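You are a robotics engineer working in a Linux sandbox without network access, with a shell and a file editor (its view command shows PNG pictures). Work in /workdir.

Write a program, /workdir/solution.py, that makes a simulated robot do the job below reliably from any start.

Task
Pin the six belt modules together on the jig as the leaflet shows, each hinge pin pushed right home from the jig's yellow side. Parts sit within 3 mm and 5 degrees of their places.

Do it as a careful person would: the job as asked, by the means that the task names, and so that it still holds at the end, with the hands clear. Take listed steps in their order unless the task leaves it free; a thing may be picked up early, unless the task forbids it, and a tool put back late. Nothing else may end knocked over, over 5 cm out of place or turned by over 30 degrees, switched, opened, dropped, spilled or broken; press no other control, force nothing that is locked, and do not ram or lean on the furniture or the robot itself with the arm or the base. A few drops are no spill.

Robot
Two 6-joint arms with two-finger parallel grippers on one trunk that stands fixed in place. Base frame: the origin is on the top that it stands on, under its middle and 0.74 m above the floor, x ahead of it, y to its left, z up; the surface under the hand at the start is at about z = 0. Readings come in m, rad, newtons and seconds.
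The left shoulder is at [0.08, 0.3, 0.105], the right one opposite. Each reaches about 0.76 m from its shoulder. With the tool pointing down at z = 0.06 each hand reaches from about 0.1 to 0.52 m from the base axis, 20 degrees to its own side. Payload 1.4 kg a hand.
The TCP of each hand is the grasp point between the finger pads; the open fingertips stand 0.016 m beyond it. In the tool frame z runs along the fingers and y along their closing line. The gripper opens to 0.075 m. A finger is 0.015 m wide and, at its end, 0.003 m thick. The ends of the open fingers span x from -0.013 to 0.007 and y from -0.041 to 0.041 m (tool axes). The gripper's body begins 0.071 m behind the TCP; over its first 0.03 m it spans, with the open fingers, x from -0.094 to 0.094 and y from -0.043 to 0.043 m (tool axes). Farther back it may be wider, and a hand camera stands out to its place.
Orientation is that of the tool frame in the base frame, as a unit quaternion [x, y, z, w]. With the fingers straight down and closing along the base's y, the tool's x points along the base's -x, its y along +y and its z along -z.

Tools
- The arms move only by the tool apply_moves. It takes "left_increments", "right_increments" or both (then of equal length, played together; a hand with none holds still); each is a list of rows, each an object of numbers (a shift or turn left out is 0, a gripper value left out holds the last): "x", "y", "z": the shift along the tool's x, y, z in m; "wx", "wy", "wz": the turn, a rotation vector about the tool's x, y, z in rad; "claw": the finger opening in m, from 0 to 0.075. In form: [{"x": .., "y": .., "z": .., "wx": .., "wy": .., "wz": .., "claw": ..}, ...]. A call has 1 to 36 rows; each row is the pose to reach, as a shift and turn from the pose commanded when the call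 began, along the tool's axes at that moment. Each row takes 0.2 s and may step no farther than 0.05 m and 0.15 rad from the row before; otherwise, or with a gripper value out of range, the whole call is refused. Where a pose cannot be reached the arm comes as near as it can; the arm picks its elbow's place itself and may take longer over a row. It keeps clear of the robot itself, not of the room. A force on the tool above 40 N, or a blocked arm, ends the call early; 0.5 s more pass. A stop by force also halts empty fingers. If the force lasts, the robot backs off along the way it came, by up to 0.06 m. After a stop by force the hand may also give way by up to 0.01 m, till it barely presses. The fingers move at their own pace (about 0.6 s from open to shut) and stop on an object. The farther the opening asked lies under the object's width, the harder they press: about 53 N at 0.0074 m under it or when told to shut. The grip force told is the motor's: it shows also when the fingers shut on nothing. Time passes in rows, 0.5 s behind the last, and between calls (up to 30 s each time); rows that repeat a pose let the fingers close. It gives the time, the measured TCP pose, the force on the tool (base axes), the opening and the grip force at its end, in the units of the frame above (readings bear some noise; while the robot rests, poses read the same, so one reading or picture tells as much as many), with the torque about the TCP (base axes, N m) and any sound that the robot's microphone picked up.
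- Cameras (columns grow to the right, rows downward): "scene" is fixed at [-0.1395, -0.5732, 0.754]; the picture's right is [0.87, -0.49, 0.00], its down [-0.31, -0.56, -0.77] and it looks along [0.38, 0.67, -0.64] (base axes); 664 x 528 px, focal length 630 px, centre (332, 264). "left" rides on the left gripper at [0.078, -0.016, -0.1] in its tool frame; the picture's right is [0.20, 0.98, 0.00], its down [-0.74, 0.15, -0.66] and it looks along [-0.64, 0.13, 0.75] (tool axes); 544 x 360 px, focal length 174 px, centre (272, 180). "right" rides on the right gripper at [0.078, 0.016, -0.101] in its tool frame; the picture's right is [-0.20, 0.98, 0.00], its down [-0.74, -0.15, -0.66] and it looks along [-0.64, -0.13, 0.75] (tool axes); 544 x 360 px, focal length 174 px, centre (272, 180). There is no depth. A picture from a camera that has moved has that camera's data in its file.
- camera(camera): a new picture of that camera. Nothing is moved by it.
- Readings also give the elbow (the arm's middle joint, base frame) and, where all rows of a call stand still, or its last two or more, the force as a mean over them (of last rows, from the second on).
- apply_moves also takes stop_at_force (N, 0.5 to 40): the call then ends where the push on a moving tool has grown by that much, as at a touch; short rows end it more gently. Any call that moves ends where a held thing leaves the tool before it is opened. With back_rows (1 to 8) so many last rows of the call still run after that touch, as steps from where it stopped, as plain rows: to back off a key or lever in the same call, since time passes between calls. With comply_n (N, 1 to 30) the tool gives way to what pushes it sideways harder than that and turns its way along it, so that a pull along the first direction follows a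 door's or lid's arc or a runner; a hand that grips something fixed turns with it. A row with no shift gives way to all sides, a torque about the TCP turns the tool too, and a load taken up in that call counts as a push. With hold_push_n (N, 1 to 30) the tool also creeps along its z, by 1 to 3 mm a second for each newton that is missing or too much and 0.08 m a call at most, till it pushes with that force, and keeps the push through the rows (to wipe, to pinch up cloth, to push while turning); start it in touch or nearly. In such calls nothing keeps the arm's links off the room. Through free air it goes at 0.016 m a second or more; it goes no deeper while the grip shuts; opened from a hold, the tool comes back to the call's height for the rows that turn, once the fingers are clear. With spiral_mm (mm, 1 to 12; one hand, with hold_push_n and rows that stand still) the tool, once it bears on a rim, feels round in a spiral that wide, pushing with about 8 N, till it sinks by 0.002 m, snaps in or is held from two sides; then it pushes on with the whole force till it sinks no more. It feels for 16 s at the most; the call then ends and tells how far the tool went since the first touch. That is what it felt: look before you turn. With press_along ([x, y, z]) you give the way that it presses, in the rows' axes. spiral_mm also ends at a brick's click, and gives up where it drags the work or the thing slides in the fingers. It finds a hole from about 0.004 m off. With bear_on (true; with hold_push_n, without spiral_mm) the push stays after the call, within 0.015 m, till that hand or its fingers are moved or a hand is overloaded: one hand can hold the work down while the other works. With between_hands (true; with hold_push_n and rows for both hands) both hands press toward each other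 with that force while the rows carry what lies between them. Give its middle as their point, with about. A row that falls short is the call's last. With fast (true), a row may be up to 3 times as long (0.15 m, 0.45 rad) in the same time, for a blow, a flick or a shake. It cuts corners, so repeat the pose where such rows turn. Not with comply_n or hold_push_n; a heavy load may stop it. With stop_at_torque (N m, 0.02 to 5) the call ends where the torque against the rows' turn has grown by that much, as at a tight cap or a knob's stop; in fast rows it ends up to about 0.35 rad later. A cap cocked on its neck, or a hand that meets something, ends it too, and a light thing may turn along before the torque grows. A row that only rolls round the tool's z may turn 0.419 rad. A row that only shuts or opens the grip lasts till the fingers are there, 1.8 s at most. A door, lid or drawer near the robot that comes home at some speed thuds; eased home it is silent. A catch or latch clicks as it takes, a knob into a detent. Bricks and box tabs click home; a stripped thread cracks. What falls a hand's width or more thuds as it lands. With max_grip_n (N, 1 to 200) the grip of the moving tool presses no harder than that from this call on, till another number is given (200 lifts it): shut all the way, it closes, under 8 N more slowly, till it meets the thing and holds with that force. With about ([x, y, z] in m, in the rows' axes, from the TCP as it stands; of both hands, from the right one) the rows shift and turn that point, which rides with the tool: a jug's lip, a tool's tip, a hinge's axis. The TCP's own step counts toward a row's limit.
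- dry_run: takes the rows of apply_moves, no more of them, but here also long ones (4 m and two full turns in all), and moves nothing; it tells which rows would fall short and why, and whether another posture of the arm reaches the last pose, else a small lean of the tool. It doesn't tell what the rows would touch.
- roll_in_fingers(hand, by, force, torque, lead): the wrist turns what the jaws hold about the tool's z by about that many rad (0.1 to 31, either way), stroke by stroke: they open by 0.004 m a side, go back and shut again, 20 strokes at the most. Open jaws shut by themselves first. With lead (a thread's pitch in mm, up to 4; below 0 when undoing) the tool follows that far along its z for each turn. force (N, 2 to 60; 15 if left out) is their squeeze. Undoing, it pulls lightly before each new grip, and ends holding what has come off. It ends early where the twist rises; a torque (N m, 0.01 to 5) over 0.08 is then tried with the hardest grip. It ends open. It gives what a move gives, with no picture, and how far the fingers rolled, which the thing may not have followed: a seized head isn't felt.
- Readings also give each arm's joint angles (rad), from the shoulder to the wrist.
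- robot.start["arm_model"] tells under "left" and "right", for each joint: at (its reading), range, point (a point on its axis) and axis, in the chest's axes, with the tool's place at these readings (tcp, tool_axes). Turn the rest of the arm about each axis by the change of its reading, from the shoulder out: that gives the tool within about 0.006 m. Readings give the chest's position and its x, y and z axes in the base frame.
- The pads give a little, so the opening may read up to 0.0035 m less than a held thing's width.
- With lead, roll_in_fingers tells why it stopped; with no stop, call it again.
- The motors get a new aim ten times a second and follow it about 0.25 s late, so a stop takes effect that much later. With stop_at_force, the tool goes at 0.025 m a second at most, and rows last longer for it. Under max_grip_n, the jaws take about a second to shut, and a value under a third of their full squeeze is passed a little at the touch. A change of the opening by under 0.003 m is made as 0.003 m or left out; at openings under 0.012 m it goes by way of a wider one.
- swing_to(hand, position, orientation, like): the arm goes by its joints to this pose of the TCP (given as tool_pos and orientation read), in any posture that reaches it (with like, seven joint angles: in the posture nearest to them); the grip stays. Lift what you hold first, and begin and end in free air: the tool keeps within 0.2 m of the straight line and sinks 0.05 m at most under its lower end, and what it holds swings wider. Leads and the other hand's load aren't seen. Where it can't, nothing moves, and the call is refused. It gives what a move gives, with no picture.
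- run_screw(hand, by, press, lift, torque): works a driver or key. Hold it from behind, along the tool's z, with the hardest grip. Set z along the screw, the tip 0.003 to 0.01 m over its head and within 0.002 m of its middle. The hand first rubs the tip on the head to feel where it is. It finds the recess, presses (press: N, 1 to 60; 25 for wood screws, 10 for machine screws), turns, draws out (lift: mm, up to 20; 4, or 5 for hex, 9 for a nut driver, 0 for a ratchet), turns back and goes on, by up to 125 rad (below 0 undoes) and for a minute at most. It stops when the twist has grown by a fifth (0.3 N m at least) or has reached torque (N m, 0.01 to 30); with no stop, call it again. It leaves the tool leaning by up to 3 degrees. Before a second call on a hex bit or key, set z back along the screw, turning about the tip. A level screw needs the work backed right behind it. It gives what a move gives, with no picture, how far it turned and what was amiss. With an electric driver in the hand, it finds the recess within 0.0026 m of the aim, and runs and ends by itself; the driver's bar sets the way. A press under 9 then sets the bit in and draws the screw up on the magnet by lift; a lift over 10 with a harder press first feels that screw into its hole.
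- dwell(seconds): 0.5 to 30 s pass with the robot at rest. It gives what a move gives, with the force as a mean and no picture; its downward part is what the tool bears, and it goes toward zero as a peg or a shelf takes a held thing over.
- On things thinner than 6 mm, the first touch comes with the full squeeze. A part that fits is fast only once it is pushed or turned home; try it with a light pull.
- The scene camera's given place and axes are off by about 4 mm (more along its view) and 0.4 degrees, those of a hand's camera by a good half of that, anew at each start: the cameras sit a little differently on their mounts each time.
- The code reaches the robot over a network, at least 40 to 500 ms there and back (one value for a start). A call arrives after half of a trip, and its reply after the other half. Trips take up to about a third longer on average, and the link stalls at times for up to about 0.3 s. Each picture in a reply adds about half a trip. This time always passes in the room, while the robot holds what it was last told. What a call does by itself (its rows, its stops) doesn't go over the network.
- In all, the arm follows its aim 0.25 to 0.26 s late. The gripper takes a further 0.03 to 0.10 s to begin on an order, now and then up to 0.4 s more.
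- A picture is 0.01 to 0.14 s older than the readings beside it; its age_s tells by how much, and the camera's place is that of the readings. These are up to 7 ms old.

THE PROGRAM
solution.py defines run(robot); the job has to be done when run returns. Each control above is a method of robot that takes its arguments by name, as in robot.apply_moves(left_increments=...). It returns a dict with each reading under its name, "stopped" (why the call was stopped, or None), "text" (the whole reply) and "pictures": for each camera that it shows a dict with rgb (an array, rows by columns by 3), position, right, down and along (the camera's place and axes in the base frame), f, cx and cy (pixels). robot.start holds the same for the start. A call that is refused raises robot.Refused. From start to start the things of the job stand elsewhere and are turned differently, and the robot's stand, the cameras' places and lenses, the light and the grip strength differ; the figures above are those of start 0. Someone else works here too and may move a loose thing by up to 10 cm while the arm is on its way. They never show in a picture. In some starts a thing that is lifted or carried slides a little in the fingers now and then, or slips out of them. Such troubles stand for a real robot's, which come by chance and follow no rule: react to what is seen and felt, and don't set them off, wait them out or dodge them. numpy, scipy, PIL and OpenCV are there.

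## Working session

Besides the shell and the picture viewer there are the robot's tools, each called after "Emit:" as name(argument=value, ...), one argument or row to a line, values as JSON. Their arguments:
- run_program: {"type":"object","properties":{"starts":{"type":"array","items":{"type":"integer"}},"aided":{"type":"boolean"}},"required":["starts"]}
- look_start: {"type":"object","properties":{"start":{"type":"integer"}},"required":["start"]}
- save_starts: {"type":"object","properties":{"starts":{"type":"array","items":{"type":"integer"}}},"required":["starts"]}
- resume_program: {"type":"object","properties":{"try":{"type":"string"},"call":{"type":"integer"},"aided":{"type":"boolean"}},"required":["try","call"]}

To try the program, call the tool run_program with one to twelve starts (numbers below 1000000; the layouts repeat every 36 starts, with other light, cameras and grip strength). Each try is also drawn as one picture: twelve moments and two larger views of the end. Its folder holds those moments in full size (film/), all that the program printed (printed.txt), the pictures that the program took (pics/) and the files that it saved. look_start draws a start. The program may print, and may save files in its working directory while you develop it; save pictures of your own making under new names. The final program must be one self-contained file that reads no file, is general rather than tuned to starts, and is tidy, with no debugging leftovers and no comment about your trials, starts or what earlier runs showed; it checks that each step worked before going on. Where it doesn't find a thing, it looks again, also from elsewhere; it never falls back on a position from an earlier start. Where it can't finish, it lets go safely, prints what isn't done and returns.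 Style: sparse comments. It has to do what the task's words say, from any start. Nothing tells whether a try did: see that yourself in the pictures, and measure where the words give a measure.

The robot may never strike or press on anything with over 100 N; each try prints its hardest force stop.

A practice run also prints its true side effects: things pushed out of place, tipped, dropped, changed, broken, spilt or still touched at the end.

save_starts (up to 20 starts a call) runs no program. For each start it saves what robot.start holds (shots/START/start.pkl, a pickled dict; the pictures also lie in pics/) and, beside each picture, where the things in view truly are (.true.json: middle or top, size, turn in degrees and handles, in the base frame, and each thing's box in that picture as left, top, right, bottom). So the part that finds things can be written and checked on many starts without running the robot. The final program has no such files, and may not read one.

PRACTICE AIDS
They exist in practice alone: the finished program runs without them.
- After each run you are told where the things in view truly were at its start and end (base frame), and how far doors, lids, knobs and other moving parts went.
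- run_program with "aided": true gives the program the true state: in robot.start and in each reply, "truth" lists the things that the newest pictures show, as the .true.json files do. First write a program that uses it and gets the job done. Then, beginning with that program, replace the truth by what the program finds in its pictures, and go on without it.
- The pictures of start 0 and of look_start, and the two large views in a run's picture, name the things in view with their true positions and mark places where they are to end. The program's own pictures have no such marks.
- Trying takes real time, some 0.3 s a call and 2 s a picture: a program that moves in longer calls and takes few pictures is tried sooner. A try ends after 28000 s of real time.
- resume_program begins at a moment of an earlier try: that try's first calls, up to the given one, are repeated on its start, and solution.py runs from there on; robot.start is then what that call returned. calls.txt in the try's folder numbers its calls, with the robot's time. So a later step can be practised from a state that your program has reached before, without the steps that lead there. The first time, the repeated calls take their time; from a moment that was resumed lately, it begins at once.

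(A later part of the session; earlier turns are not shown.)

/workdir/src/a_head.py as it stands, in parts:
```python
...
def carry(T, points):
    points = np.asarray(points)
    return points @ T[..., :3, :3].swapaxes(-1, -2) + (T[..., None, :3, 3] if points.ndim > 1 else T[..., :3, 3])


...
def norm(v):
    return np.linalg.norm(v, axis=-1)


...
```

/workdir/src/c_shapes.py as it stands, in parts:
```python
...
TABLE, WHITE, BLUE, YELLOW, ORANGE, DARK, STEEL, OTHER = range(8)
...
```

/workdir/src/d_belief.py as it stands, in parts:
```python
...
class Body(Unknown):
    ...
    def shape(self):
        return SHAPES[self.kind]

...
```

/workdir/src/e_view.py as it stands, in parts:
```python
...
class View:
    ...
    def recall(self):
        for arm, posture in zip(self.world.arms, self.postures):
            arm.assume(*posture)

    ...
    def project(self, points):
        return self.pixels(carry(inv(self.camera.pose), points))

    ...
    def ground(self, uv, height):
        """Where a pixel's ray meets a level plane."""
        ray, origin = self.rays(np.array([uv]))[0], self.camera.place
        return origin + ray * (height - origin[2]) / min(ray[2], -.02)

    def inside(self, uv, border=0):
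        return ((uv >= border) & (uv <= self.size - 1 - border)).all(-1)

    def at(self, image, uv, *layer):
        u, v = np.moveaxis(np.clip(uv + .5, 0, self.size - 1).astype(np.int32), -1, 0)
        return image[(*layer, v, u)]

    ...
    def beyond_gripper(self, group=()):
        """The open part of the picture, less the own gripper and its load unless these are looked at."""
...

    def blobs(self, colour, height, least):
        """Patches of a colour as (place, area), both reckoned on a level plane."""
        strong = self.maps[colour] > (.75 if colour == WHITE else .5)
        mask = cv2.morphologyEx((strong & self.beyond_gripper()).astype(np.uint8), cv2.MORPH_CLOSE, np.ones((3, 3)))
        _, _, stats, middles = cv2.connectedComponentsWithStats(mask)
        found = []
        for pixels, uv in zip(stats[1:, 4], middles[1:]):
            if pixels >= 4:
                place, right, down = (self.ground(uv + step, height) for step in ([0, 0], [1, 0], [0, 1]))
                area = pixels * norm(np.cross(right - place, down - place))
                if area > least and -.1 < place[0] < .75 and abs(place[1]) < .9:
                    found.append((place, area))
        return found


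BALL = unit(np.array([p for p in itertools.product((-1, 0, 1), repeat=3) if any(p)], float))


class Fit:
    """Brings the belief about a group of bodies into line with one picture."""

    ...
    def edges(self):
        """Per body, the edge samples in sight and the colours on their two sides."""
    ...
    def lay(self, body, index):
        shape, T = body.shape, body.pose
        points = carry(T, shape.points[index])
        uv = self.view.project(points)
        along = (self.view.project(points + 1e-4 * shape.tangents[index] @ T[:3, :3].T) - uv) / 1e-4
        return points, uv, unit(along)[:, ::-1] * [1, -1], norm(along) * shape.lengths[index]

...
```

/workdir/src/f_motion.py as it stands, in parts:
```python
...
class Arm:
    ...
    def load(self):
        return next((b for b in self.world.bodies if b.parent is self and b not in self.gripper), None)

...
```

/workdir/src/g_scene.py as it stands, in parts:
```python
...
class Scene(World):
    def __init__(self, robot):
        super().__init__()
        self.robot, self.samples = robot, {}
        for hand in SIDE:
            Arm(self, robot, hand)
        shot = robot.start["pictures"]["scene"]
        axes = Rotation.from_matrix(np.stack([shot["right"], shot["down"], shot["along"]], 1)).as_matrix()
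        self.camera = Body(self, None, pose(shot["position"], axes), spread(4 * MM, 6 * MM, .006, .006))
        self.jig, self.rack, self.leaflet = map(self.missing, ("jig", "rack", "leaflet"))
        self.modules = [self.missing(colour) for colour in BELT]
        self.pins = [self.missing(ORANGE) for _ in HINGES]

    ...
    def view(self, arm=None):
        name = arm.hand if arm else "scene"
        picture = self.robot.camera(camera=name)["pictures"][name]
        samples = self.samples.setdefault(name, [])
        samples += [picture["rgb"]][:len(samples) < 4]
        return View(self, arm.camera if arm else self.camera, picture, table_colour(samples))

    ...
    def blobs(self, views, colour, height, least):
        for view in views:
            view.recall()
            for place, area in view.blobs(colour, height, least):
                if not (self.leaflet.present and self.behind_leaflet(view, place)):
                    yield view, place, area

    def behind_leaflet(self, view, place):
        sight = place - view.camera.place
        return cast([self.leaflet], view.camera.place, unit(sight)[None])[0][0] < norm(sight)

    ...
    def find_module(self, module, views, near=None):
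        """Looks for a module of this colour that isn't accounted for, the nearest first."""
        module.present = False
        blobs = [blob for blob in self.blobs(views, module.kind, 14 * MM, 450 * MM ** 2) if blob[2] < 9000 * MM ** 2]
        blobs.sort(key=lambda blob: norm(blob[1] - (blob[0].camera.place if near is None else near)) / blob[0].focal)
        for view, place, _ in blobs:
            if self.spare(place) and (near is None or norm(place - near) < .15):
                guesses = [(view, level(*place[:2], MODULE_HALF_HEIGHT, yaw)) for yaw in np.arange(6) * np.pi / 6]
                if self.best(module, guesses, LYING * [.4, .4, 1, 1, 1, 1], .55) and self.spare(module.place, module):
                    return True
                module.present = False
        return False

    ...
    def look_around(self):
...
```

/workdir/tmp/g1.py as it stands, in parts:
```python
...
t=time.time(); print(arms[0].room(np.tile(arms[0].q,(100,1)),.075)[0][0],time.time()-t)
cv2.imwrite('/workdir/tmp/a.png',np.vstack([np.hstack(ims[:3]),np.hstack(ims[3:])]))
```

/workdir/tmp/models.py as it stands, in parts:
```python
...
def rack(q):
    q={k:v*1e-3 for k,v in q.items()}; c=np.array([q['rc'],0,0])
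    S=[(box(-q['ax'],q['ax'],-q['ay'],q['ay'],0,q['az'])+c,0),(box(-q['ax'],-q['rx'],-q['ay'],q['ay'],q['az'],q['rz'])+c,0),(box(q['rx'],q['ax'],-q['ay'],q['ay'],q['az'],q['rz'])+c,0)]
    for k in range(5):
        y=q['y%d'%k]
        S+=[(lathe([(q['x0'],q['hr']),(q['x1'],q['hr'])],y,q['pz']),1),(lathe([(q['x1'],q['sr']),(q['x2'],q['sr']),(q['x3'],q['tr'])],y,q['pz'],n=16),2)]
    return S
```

```bash
cd /workdir; cat > tmp/lib.py <<'EOF'
import glob,pickle,time,sys,json
for f in sorted(glob.glob('/workdir/src/[a-x]_*.py')): exec(compile(open(f).read(),f,'exec'))
np.set_printoptions(precision=1,suppress=True,linewidth=220)
def unpack(r):
    if 'pictures' in r: r={**r,'pictures':{c:{**p,'rgb':cv2.imdecode(p['rgb'],1)} for c,p in r['pictures'].items()}}
    return r
class End(Exception): pass
class Replay:
    Refused=KeyError
    def __init__(s,run):
        s.log=pickle.load(open(f'/workdir/runs/{run}/log.pkl','rb')); s.start=unpack(s.log[0][2]); s.k=0
    def __getattr__(s,name):
        def call(**k):
            s.k+=1
            if s.k>=len(s.log) or s.log[s.k][0]!=name: raise End(f'{s.k} {name}')
            return unpack(s.log[s.k][2])
        return call
def overlay(view,bodies,sc=2,gam=.7):
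    im=cv2.resize(((view.rgb[:,:,::-1]/255.)**gam*255).astype(np.uint8),None,fx=sc,fy=sc,interpolation=cv2.INTER_CUBIC)
    for b in bodies:
        if b.kind=='leaflet':
            u=(view.project(carry(b.pose,[(0,y,0) for y in np.linspace(-.21,.21,80)]+[(.41*z,y,z) for y in(-.21,.21) for z in np.linspace(0,.26,30)]))+.5)*sc
        else:
            f=Fit(view,[b]); u=(f.lay(b,f.edges()[0][1])[1]+.5)*sc
        for p in u:
            if abs(p).max()<9000: cv2.circle(im,tuple(p.astype(int)),int(sc>=4),(255,0,255),-1)
    return im
def tile(ims,cols,size,out='/workdir/tmp/a.png'):
    R=[]
    for im in ims:
        k=min(size[0]/im.shape[1],size[1]/im.shape[0]); im=cv2.resize(im,None,fx=k,fy=k,interpolation=cv2.INTER_AREA if k<1 else cv2.INTER_LINEAR)[:size[1],:size[0]]
        R.append(cv2.copyMakeBorder(im,0,size[1]-im.shape[0],0,size[0]-im.shape[1],0))
    while len(R)%cols: R.append(R[0]*0)
    cv2.imwrite(out,np.vstack([np.hstack(R[k:k+cols]) for k in range(0,len(R),cols)]))
def truths(n):
    T={}
    for c in ['scene','left','right']:
        for x in json.load(open(f'/workdir/shots/{n%36}/pics/000_{c}.true.json'))['things']: T[(x['name'],tuple(x['centre']))]=x
    return list(T.values())
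def yaw(T): return np.degrees(np.arctan2(T[1,0],T[0,0]))
EOF
cat > tmp/s1.py <<'EOF'
exec(open('/workdir/tmp/lib.py').read())
VERB='-v' in sys.argv
_run=Fit.run
def run_(s,*a,**k):
    t=time.time(); r=_run(s,*a,**k)
    if VERB: print('   fit',s.group[0].kind,getattr(s.view,'n','-'),f'{r:.2f} e{s.edge_score:.2f} c{s.colour_score:.2f} len{s.length:.0f} t{time.time()-t:.2f}',s.group[0].place*1e3,round(yaw(s.group[0].pose)))
    return r
Fit.run=run_
_sv=Scene.survey
def sv(s,views):
    s.views=views
    for k,v in enumerate(views): v.n=k
    _sv(s,views)
Scene.survey=sv
for run in [a for a in sys.argv[1:] if a[0]!='-']:
    n=int(run.split('start')[1]); t=time.time()
    sc=Scene(Replay(run)); sc.look_around(); tr=truths(n)
    pin=max((x['centre'] for x in tr if x['name']=='hinge pin'),key=lambda c:c[1])
    lf=[x for x in tr if x['name']=='leaflet']
    print(run,f't{time.time()-t:.0f}','jig',sc.jig.present and (sc.jig.place-[pin[0]-.012,pin[1]+.203,0])[:2]*1e3,round(yaw(sc.jig.pose),1),'rack',sc.rack.present and (sc.pins[0].place-pin)*1e3,round(yaw(sc.rack.pose),1),
      'leaf',round(getattr(sc,'leaflet_score',0),2),sc.leaflet.present and lf and ((carry(sc.leaflet.pose,[.0965,0,0])-lf[0]['centre'])[:2]*1e3,round(yaw(sc.leaflet.pose)-lf[0]['yaw']-90)))
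    out=[]
    for m in sc.modules:
        if not m.present: out.append('MISSING'); continue
        x=min((x for x in tr if x['name']==('belt module' if m.kind==WHITE else 'flight module')),key=lambda x:norm(m.place-x['centre']))
        out.append(f"{(m.place-x['centre'])[:2]*1e3}{(yaw(m.pose)-x['yaw'])%180-90:.0f}")
    print('    ',*out,'| bias',*[a.bias.value*1e3 for a in sc.arms])
    if '-p' in sys.argv:
        ims=[]
        for v in sc.views: v.recall(); ims.append(overlay(v,[b for b in sc.bodies if b.kind!='palm']))
        tile(ims,3,(660,440))
EOF
python tmp/s1.py 008_start108 -v -p | cut -c1-150 | head -120
```

```text
   fit finger+ - 0.69 e0.76 c0.62 len394 t0.08 [174.2 161.2 180.5] 117
   fit finger+ - 0.64 e0.86 c0.48 len412 t0.05 [237.  265.2 181.9] 157
   fit finger+ - 0.65 e0.78 c0.53 len412 t0.04 [217.4 387.  181.7] -163
   fit finger+ - 0.74 e0.87 c0.62 len412 t0.04 [123.9 467.5 181.4] -123
   fit finger+ - 0.77 e0.74 c0.80 len394 t0.08 [ 108.2 -125.2  181.8] -117
   fit finger+ - 0.74 e0.86 c0.64 len415 t0.05 [ 205.5 -197.1  179.9] -156
   fit finger+ - 0.72 e0.89 c0.58 len414 t0.04 [ 239.3 -316.1  180.4] 163
   fit finger+ - 0.59 e0.83 c0.42 len414 t0.04 [ 187.7 -428.5  181.5] 123
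   fit jig 1 0.90 e0.90 c0.91 len2293 t0.30 [214.4 206.6   0. ] 1
   fit jig 0 0.81 e0.73 c0.89 len1794 t0.26 [220.4 180.    0. ] 2
   fit jig 0 0.14 e0.13 c0.16 len2030 t0.27 [433.5 203.    0. ] 0
   fit jig 1 0.10 e0.06 c0.17 len1040 t0.22 [434.5 132.3   0. ] 2
   fit jig 2 0.11 e0.06 c0.18 len1896 t0.29 [476.  186.3   0. ] 0
   fit jig 5 0.80 e0.67 c0.95 len1057 t0.24 [212.  225.2   0. ] -1
   fit jig 8 0.88 e0.90 c0.87 len1243 t0.16 [212.3 206.6   0. ] 0
   fit jig 0 0.91 e0.90 c0.93 len1784 t0.14 [213.4 204.6   0. ] 0
   fit jig 5 0.90 e0.88 c0.93 len1059 t0.14 [210. 204.   0.] 0
   fit rack 0 0.16 e0.19 c0.15 len886 t0.18 [489.2 256.8   0. ] 3
   fit rack 1 0.88 e0.82 c0.94 len1138 t0.16 [224.9 -86.6   0. ] 0
   fit rack 4 0.88 e0.90 c0.87 len879 t0.15 [216.3 -72.    0. ] 0
   fit rack 5 0.89 e0.83 c0.95 len1125 t0.17 [223. -85.   0.] 0
   fit rack 1 0.87 e0.81 c0.94 len1144 t0.15 [223.  -85.9   0. ] 0
   fit rack 4 0.89 e0.86 c0.93 len883 t0.13 [216.2 -87.1   0. ] -1
   fit rack 0 0.89 e0.86 c0.92 len484 t0.11 [217.  -87.4   0. ] -1
   fit 1 3 0.40 e0.25 c0.66 len373 t0.12 [180.4 424.2   8. ] 6
   fit 1 3 0.37 e0.21 c0.65 len364 t0.12 [176.2 427.5   8. ] 43
   fit 1 3 0.86 e0.81 c0.92 len370 t0.11 [179.2 423.9   8. ] 96
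   fit 1 3 0.86 e0.82 c0.91 len370 t0.10 [178.7 423.8   8. ] 97
   fit 1 3 0.86 e0.81 c0.91 len369 t0.10 [178.5 424.    8. ] 97
   fit 1 3 0.40 e0.23 c0.68 len384 t0.13 [176.2 425.1   8. ] 144
   fit 2 3 0.93 e0.90 c0.95 len226 t0.09 [301.4 484.8   8. ] -12
   fit 2 3 0.86 e0.79 c0.94 len245 t0.10 [301.  484.7   8. ] -10
   fit 2 3 0.50 e0.32 c0.79 len261 t0.10 [298.1 481.4   8. ] 46
   fit 2 3 0.47 e0.28 c0.77 len233 t0.10 [297.6 484.1   8. ] 93
   fit 2 3 0.50 e0.32 c0.78 len230 t0.10 [294.  479.4   8. ] 127
   fit 2 3 0.91 e0.87 c0.95 len225 t0.09 [301.8 484.9   8. ] 167
   fit 1 8 0.31 e0.23 c0.42 len138 t0.09 [ 343.7 -454.3    8. ] -1
   fit 1 8 0.22 e0.12 c0.38 len148 t0.10 [ 346.3 -457.5    8. ] 27
   fit 1 8 0.22 e0.13 c0.37 len174 t0.11 [ 347.2 -460.1    8. ] 63
   fit 1 8 0.29 e0.22 c0.37 len147 t0.11 [ 343.1 -456.9    8. ] 91
   fit 1 8 0.26 e0.20 c0.35 len173 t0.09 [ 347.2 -458.8    8. ] 124
   fit 1 8 0.23 e0.15 c0.37 len191 t0.11 [ 344.8 -462.8    8. ] 156
   fit 1 1 0.85 e0.83 c0.86 len263 t0.10 [294.6 366.3   8. ] 24
   fit 1 1 0.86 e0.84 c0.87 len263 t0.09 [294.1 366.8   8. ] 25
   fit 1 1 0.86 e0.84 c0.88 len262 t0.10 [294.1 367.4   8. ] 25
   fit 1 1 0.44 e0.27 c0.72 len274 t0.11 [292.9 367.1   8. ] 74
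   fit 1 1 0.41 e0.23 c0.71 len283 t0.10 [291.5 365.3   8. ] 116
   fit 1 1 0.45 e0.28 c0.72 len267 t0.16 [291.5 365.    8. ] 159
   fit 1 8 0.22 e0.12 c0.38 len164 t0.08 [ 348.3 -458.9    8. ] -5
   fit 1 8 0.23 e0.14 c0.38 len148 t0.09 [ 346.7 -457.     8. ] 27
   fit 1 8 0.23 e0.14 c0.37 len168 t0.09 [ 348.7 -458.7    8. ] 62
   fit 1 8 0.30 e0.26 c0.36 len162 t0.10 [ 343.3 -459.8    8. ] 92
   fit 1 8 0.28 e0.20 c0.38 len149 t0.09 [ 347.9 -454.5    8. ] 116
   fit 1 8 0.23 e0.13 c0.38 len179 t0.08 [ 344.3 -461.7    8. ] 154
   fit 1 8 0.11 e0.11 c0.10 len145 t0.12 [ 167.9 -194.3    8. ] 8
   fit 1 8 0.08 e0.06 c0.12 len132 t0.08 [ 160.6 -189.8    8. ] 27
   fit 1 8 0.11 e0.09 c0.13 len128 t0.08 [ 162.  -193.9    8. ] 61
   fit 1 8 0.10 e0.07 c0.14 len137 t0.10 [ 161.9 -193.     8. ] 91
   fit 1 8 0.09 e0.07 c0.12 len139 t0.11 [ 164.3 -191.1    8. ] 120
   fit 1 8 0.11 e0.09 c0.14 len136 t0.10 [ 161.7 -195.2    8. ] 153
   fit 1 8 0.05 e0.01 c0.43 len142 t0.12 [ 428.5 -535.1    8. ] 0
   fit 1 8 0.08 e0.02 c0.42 len140 t0.10 [ 428.4 -535.4    8. ] 30
   fit 1 8 0.02 e0.00 c0.42 len155 t0.10 [ 427.4 -534.1    8. ] 60
   fit 1 8 0.06 e0.01 c0.42 len151 t0.10 [ 428.7 -534.2    8. ] 89
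   fit 1 8 0.03 e0.00 c0.42 len143 t0.10 [ 428.7 -535.9    8. ] 120
   fit 1 8 0.05 e0.01 c0.43 len147 t0.09 [ 428.7 -535.4    8. ] 150
   fit 1 7 0.17 e0.10 c0.28 len353 t0.19 [  -2.7 -486.     8. ] 10
   fit 1 7 0.18 e0.10 c0.35 len393 t0.16 [  -5.2 -455.8    8. ] 16
   fit 1 7 0.17 e0.11 c0.28 len375 t0.16 [  -0.4 -469.9    8. ] 52
   fit 1 7 0.21 e0.17 c0.27 len363 t0.11 [ -11.  -485.9    8. ] 89
   fit 1 7 0.17 e0.11 c0.27 len360 t0.19 [ -10.7 -483.4    8. ] 122
   fit 1 7 0.15 e0.08 c0.27 len365 t0.13 [  -3.9 -479.5    8. ] 148
   fit 1 2 0.40 e0.23 c0.68 len323 t0.14 [134.3 558.5   8. ] -8
   fit 1 2 0.41 e0.25 c0.68 len317 t0.13 [133.6 558.1   8. ] 42
   fit 1 2 0.80 e0.83 c0.77 len302 t0.11 [133.7 555.6   8. ] 90
   fit 1 2 0.80 e0.83 c0.78 len301 t0.10 [133.2 555.6   8. ] 90
   fit 1 2 0.79 e0.82 c0.76 len302 t0.10 [132.7 555.6   8. ] 91
   fit 1 2 0.38 e0.22 c0.67 len312 t0.14 [133.5 558.5   8. ] 118
   fit 2 2 0.17 e0.08 c0.39 len195 t0.11 [ 58.2 621.9   8. ] -3
   fit 2 2 0.18 e0.09 c0.36 len195 t0.12 [ 61.  626.4   8. ] 28
   fit 2 2 0.17 e0.07 c0.40 len182 t0.13 [ 60.3 628.2   8. ] 63
   fit 2 2 0.15 e0.06 c0.35 len189 t0.14 [ 62.3 625.2   8. ] 89
   fit 2 2 0.16 e0.07 c0.37 len225 t0.13 [ 63.9 626.6   8. ] 116
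   fit 2 2 0.21 e0.13 c0.33 len216 t0.13 [ 59.  617.4   8. ] 144
   fit 2 3 0.92 e0.90 c0.94 len210 t0.09 [ 38.7 633.3   8. ] -20
   fit 2 3 0.53 e0.36 c0.79 len203 t0.10 [ 42.7 634.5   8. ] 18
   fit 2 3 0.51 e0.33 c0.77 len202 t0.11 [ 38.5 635.8   8. ] 57
   fit 2 3 0.47 e0.28 c0.80 len213 t0.12 [ 37.5 637.3   8. ] 103
   fit 2 3 0.91 e0.89 c0.93 len209 t0.09 [ 38.9 633.3   8. ] 157
   fit 2 3 0.93 e0.92 c0.94 len210 t0.09 [ 38.7 633.    8. ] 159
   fit 1 8 0.23 e0.13 c0.38 len164 t0.09 [ 348.1 -459.     8. ] -5
   fit 1 8 0.25 e0.16 c0.38 len146 t0.09 [ 344.5 -457.2    8. ] 26
   fit 1 8 0.22 e0.13 c0.37 len165 t0.09 [ 345.9 -458.4    8. ] 61
   fit 1 8 0.29 e0.23 c0.36 len165 t0.09 [ 343.4 -460.4    8. ] 90
   fit 1 8 0.24 e0.15 c0.38 len136 t0.10 [ 350.  -453.6    8. ] 118
   fit 1 8 0.23 e0.14 c0.37 len187 t0.08 [ 345.2 -462.1    8. ] 156
   fit 1 8 0.09 e0.07 c0.11 len149 t0.11 [ 167.4 -197.     8. ] 7
   fit 1 8 0.10 e0.07 c0.13 len131 t0.10 [ 160.3 -189.4    8. ] 27
   fit 1 8 0.11 e0.10 c0.13 len128 t0.08 [ 162.  -193.7    8. ] 61
   fit 1 8 0.10 e0.07 c0.15 len134 t0.11 [ 161.7 -192.7    8. ] 91
   fit 1 8 0.08 e0.07 c0.10 len142 t0.11 [ 164.8 -190.9    8. ] 121
   fit 1 8 0.11 e0.09 c0.12 len134 t0.10 [ 161.8 -195.4    8. ] 154
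   fit 1 8 0.06 e0.01 c0.43 len144 t0.11 [ 428.6 -534.7    8. ] 0
   fit 1 8 0.08 e0.02 c0.42 len140 t0.10 [ 428.5 -535.1    8. ] 30
   fit 1 8 0.03 e0.00 c0.41 len156 t0.10 [ 427.3 -533.7    8. ] 60
   fit 1 8 0.06 e0.01 c0.42 len151 t0.10 [ 428.8 -533.9    8. ] 90
   fit 1 8 0.05 e0.01 c0.42 len145 t0.10 [ 428.5 -535.4    8. ] 120
   fit 1 8 0.06 e0.01 c0.43 len147 t0.10 [ 428.9 -535.2    8. ] 150
   fit 1 7 0.16 e0.09 c0.28 len361 t0.16 [  -2.5 -482.8    8. ] 10
   fit 1 7 0.21 e0.12 c0.36 len415 t0.19 [  -2.4 -456.8    8. ] 11
   fit 1 7 0.18 e0.12 c0.29 len387 t0.17 [  -7.2 -465.4    8. ] 49
   fit 1 7 0.22 e0.18 c0.27 len363 t0.17 [ -10.8 -486.     8. ] 89
   fit 1 7 0.16 e0.09 c0.27 len377 t0.16 [ -20. -482.    8.] 120
   fit 1 7 0.16 e0.10 c0.27 len354 t0.15 [  -6.9 -482.1    8. ] 153
   fit 1 7 0.18 e0.12 c0.27 len224 t0.19 [ -81.8 -452.2    8. ] 0
   fit 1 7 0.24 e0.22 c0.27 len156 t0.19 [ -76.7 -445.9    8. ] 30
   fit 1 7 0.17 e0.10 c0.28 len158 t0.14 [ -94.8 -452.5    8. ] 51
   fit 1 7 0.25 e0.23 c0.28 len94 t0.15 [ -74.9 -436.1    8. ] 93
   fit 1 7 0.37 e0.46 c0.30 len121 t0.18 [ -69.4 -434.5    8. ] 119
   fit 1 7 0.19 e0.13 c0.28 len166 t0.18 [ -84.  -448.2    8. ] 150
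```

View /workdir/tmp/a.png

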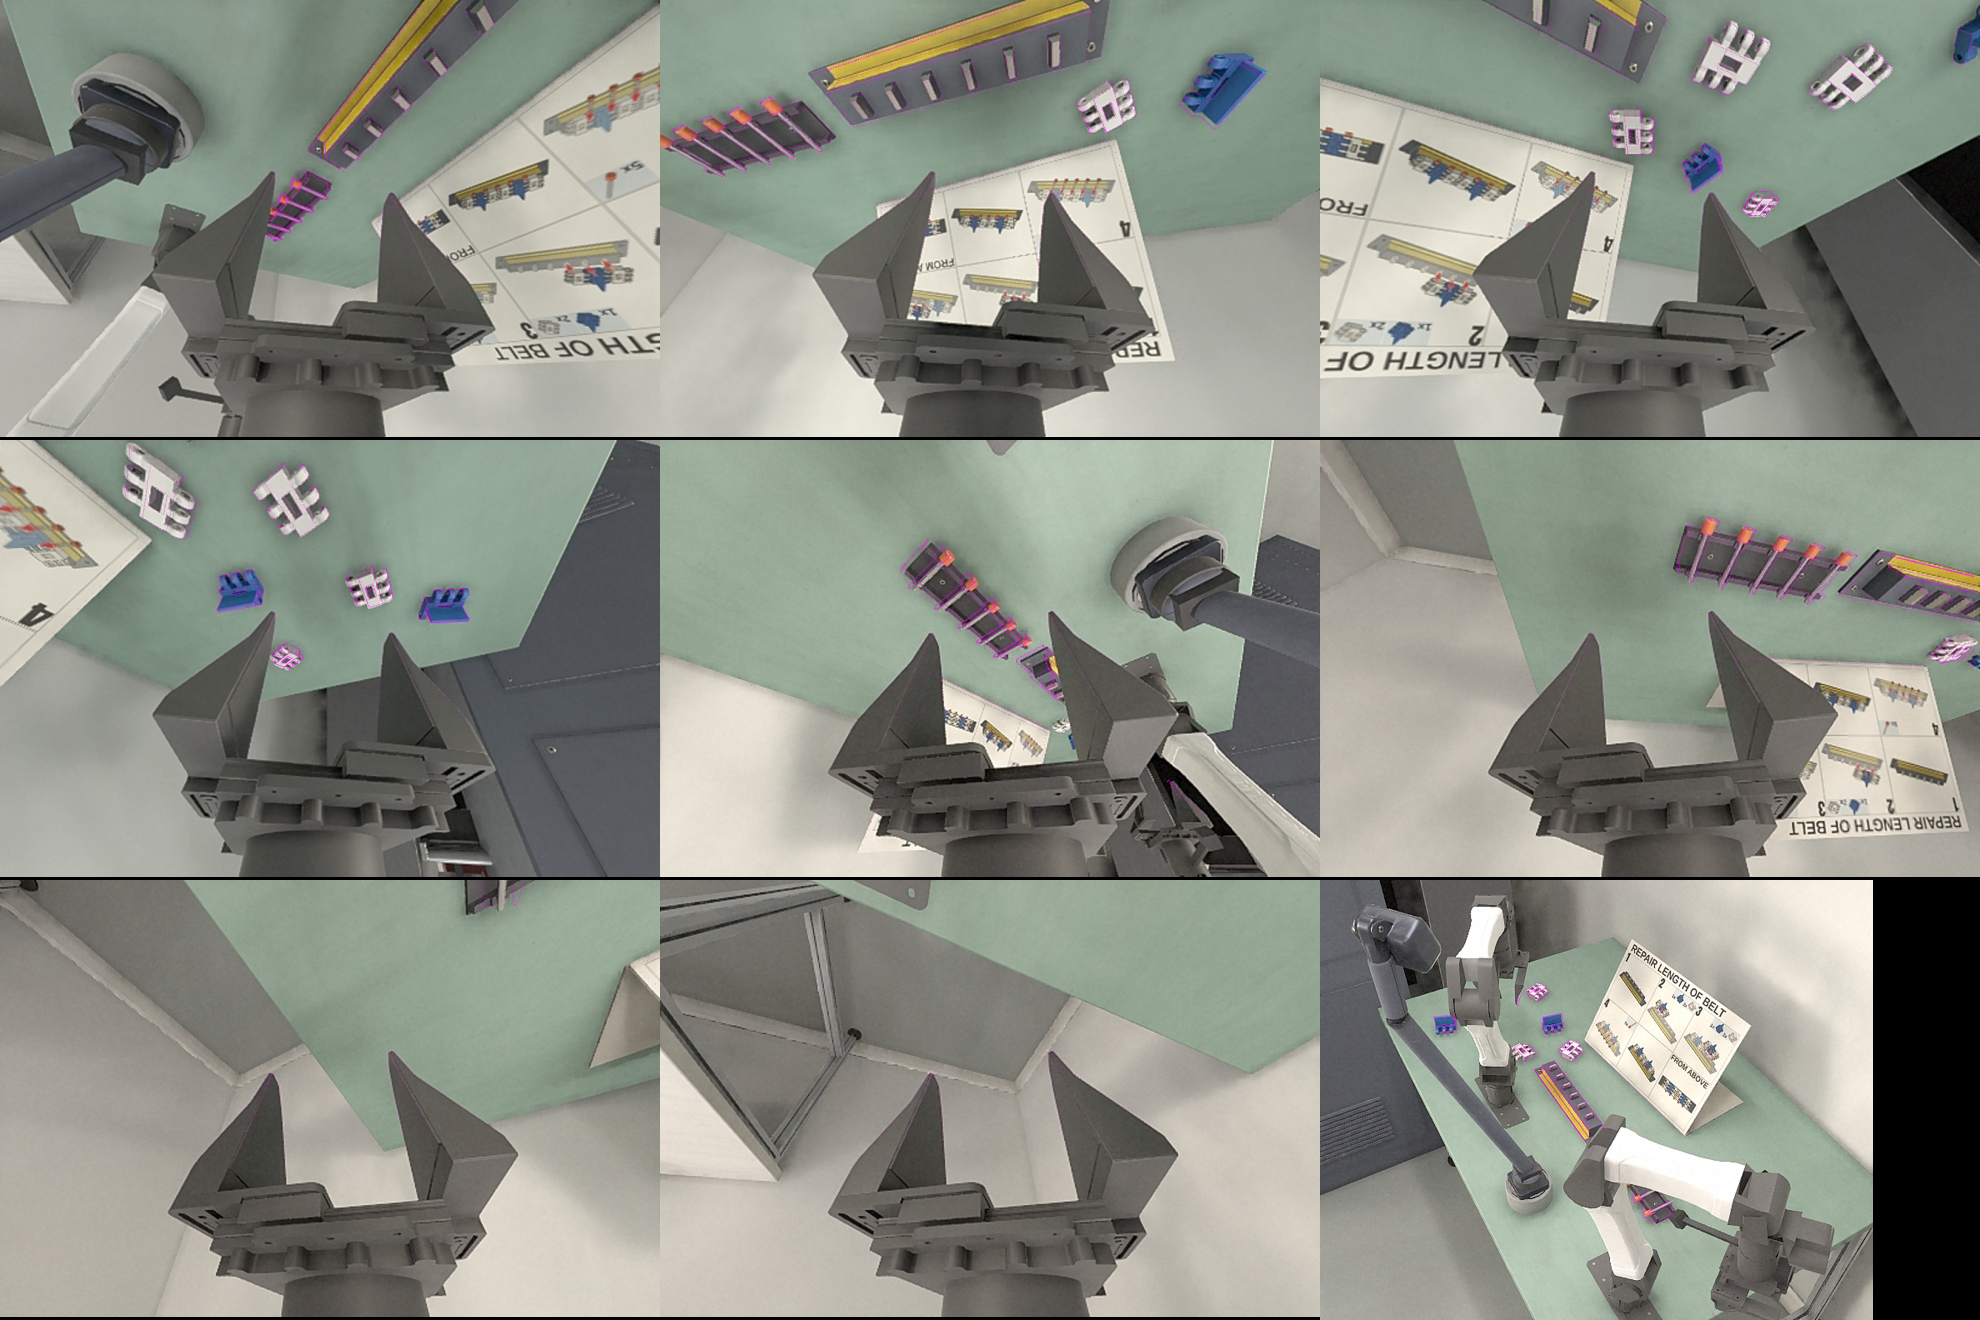

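```bash
cd /workdir; python - <<'EOF'
s=open('src/e_view.py').read()
a=s.index('    def blobs(self, colour'); b=s.index('BALL = unit')
s=s[:a]+'''    def blobs(self, colour, height, least):
        """Patches of a colour as (place, area, share of table around), reckoned on a level plane."""
        free = self.beyond_gripper()
        strong = self.maps[colour] > (.75 if colour == WHITE else .5)
        mask = cv2.morphologyEx((strong & free).astype(np.uint8), cv2.MORPH_CLOSE, np.ones((3, 3)))
        _, _, stats, middles = cv2.connectedComponentsWithStats(mask)
        found = []
        for pixels, uv in zip(stats[1:, 4], middles[1:]):
            if pixels >= 4:
                place, right, down = (self.ground(uv + step, height) for step in ([0, 0], [1, 0], [0, 1]))
                area = pixels * norm(np.cross(right - place, down - place))
                if area > least and -.1 < place[0] < .75 and abs(place[1]) < .9:
                    ring = self.project(place * [1, 1, 0] + .05 * RING)
                    ring = ring[self.inside(ring) & self.at(free, ring)]
                    found.append((place, area, self.at(self.maps[TABLE], ring).sum() / max(len(ring), 1)))
        return found


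RING = np.array([(np.cos(a), np.sin(a), 0) for a in np.arange(24) * np.pi / 12])
'''+s[b:]
open('src/e_view.py','w').write(s)
s=open('src/g_scene.py').read()
s=s.replace('''            for place, area in view.blobs(colour, height, least):
                if not (self.leaflet.present and self.behind_leaflet(view, place)):''','''            for place, area, table in view.blobs(colour, height, least):
                if table > (.5 if colour == WHITE else .2) and not (self.leaflet.present and self.behind_leaflet(view, place)):''')
s=s.replace("LYING * [.4, .4, 1, 1, 1, 1], .55)","LYING * [.4, .4, 1, 1, 1, 1], .63)")
open('src/g_scene.py','w').write(s)
EOF
export OMP_NUM_THREADS=1 OPENBLAS_NUM_THREADS=1; cd runs; A=$(ls -d 008_*); cd ..; (python tmp/s1.py $(echo $A | cut -d' ' -f1-6) > tmp/o1 &  python tmp/s1.py $(echo $A | cut -d' ' -f7-12) > tmp/o2; wait); cat tmp/o1 tmp/o2 | sed 's/  */ /g; s/np.float64//g; s/array//g'
```

```text
008_start108 t11 jig [2.6 2.8] -0.4 rack [-2.9 2.4 -0. ] -0.7 leaf 0.95 (([ 4.1, -4.6]), -1)
 [ 3.9 -0.5]-0 [ 5. -1.]-0 [0.4 1.3]0 [4.2 1.4]-1 [5. 6.4]-2 [ 3.4 -2.1]2 | bias [ 38.8 -17. 19.7 -27. 63.9 -16.4] [-18. 36.9 -1.1 38.9 -7.4 -3.8]
008_start109 t9 jig [0.5 1.6] 0.6 rack [2.6 1.6 0. ] 0.6 leaf 0.95 (([3.8, 1.2]), 0)
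 [-2.2 -2.8]1 [-6.9 4.7]-0 [-5.8 4.9]1 [-10.5 5. ]1 [-2.4 0.5]3 [-8.2 9.3]1 | bias [ 3.5 -0.2 8.9 13.6 12.3 -6.9] [ 24.1 3.8 2. -12.7 33. 19.1]
008_start111 t12 jig [8.2 2.7] 0.2 rack [ 8.3 2.6 -0.1] 0.2 leaf 0.89 (([5.4, 4.8]), 2)
 [6.1 1.8]1 [ 3.5 -3.9]-0 [7.4 3.5]-4 [ 3.3 -2.5]1 [7.5 3.1]0 [-0.6 14.5]0 | bias [ -3.4 6.1 -11.6 9.7 20.8 -41.3] [ 22.2 -4. 3.1 -31.8 4. 17.3]
008_start114 t9 jig [ 3.4 -1. ] -0.1 rack [ 2.8 -1.9 -0. ] 0.0 leaf 0.96 (([ 4.2, -3.6]), 0)
 [2.6 0. ]-1 [4.1 0.9]-1 [2.6 1.6]-0 [ 3.9 -0.3]0 [4. 0.4]-1 [ 4.6 -1. ]2 | bias [ 11.8 -12. 6. -19.6 -42.4 -58.4] [ 9.9 -5.9 10.3 -16.1 26.5 19.3]
008_start117 t9 jig [18.4 -7.8] -1.1 rack [14.5 -8.5 0. ] -1.2 leaf 0.94 []
 [19.1 -6.5]-1 [22.9 -9.3]-3 [21.7 -8.6]-1 [ 19.7 -10.3]-3 [24.4 -9.2]-3 [25.8 -9.9]-4 | bias [ 19.3 -18.9 12.1 -80. -36. 30.3] [ -5.3 0.6 -4.8 6.9 61.2 -39.1]
008_start119 t9 jig [-8.4 -0.8] -0.2 rack [-11.8 -1.5 0. ] -0.2 leaf 0.97 []
 [-7.5 -0.7]1 [-7.2 -0.4]0 [-7.7 -0.8]-1 [-7.6 -1.6]-2 [-0.7 -1.5]-2 [-9.3 -0.5]1 | bias [ 2.6 -8.2 -8.2 8.4 0.9 -14.4] [ 2.2 -5.1 17.6 33. 16.3 20.8]
008_start122 t14 jig [ -0.7 -70.2] 2.3 rack False 0.0 leaf 0.84 (([4. , 9.2]), 0)
 [-8.1 7.9]2 [-11.6 13.9]3 [-10.8 7. ]2 [-6.6 -2.1]-2 [-9.2 10.1]3 [-4.7 2.1]-3 | bias [ 4.3 -17.4 16.5 -6.7 65.8 -20.9] [0. 0. 0. 0. 0. 0.]
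008_start127 t9 jig [ 5. -0.7] -0.1 rack [ 4.6 -1.2 -0. ] -0.0 leaf 0.96 (([ 5.2, -2.7]), 1)
 [4.4 2.4]-0 [2.1 0.9]-1 [5.8 5.8]-0 [ 3.5 -1.3]0 [3.4 1.8]-2 [ 3.5 -5.2]-0 | bias [ 16.5 -14.4 -0.2 -22.8 9. 1.1] [ 11.2 -6.9 11.2 -25.6 3.4 -33.1]
008_start133 t10 jig [-4.8 -4.7] -1.3 rack [-9.3 -4.9 0.2] -1.3 leaf 0.96 (([-4.8, -5.3]), -1)
 [ 1.7 -5.1]-1 [ 9.2 -3.5]-2 [ 6.5 -0.6]-2 [-1.9 -8.8]-2 [ 0.6 -7.4]-1 [ 6.8 -9.3]-2 | bias [ 46.4 -18.7 21.6 -31.4 27.9 30.4] [ -3.9 8.6 9.9 47.8 32.9 -39.9]
008_start136 t9 jig [ 4.9 -0.3] 0.2 rack [ 3.8 -0.4 -0.1] 0.1 leaf 0.96 (([ 5.7, -2.2]), 0)
 [3.2 1.2]0 [2.1 1.5]0 [ 4.3 -0.1]-0 [ 5. -0.4]-2 [4.5 0.1]-1 [5.1 0.2]3 | bias [-16.2 -4. -15.4 21.2 -18.4 29. ] [ 17.4 -3.8 4.9 -16. 28.6 33. ]
008_start137 t16 jig [ 1.8 -0.6] -0.8 rack [-1.2 -0.8 -0. ] -0.8 leaf 0.95 []
 [1. 2.3]-1 [7.6 3.6]0 [3.5 0.9]-2 [-1.4 -2.7]-3 [6.4 7.6]-2 [-2.1 -5.3]-1 | bias [ 24.1 -10.6 15.5 -18.1 22.1 -28.7] [-11.1 21.7 -0.9 55.4 13.3 -48.1]
008_start141 t9 jig [-0.5 -1.8] -0.2 rack [-0.8 -1.9 0.1] -0.2 leaf 0.97 (([ 0.6, -0.6]), 0)
 [-3.7 0.8]-0 [-4.2 -0. ]-1 [-6.9 -0.5]0 [-3.1 -2.4]-1 [-4.1 0.5]-1 [-8.1 2.4]-1 | bias [ 5.9 -0.8 5.9 5.9 -12.3 4.3] [11.7 -0.9 6.5 4.5 25.8 -6.7]
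```

```bash
cd /workdir; export OMP_NUM_THREADS=1; python tmp/s1.py 008_start122 -v -p | cut -c1-150 | grep -E "jig|rack"
```

```text
   fit jig 0 0.70 e0.62 c0.80 len1733 t0.25 [155.  167.5   0. ] 2
   fit jig 4 0.45 e0.35 c0.58 len741 t0.16 [142.8  88.    0. ] 6
   fit jig 0 0.42 e0.56 c0.31 len50 t0.18 [758.1 389.5   0. ] 0
   fit jig 1 0.59 e0.51 c0.68 len1464 t0.13 [153.4 179.    0. ] 1
008_start122 t14 jig [ -0.7 -70.2] 2.3 rack False 0.0 leaf 0.84 (array([4. , 9.2]), 0)
```

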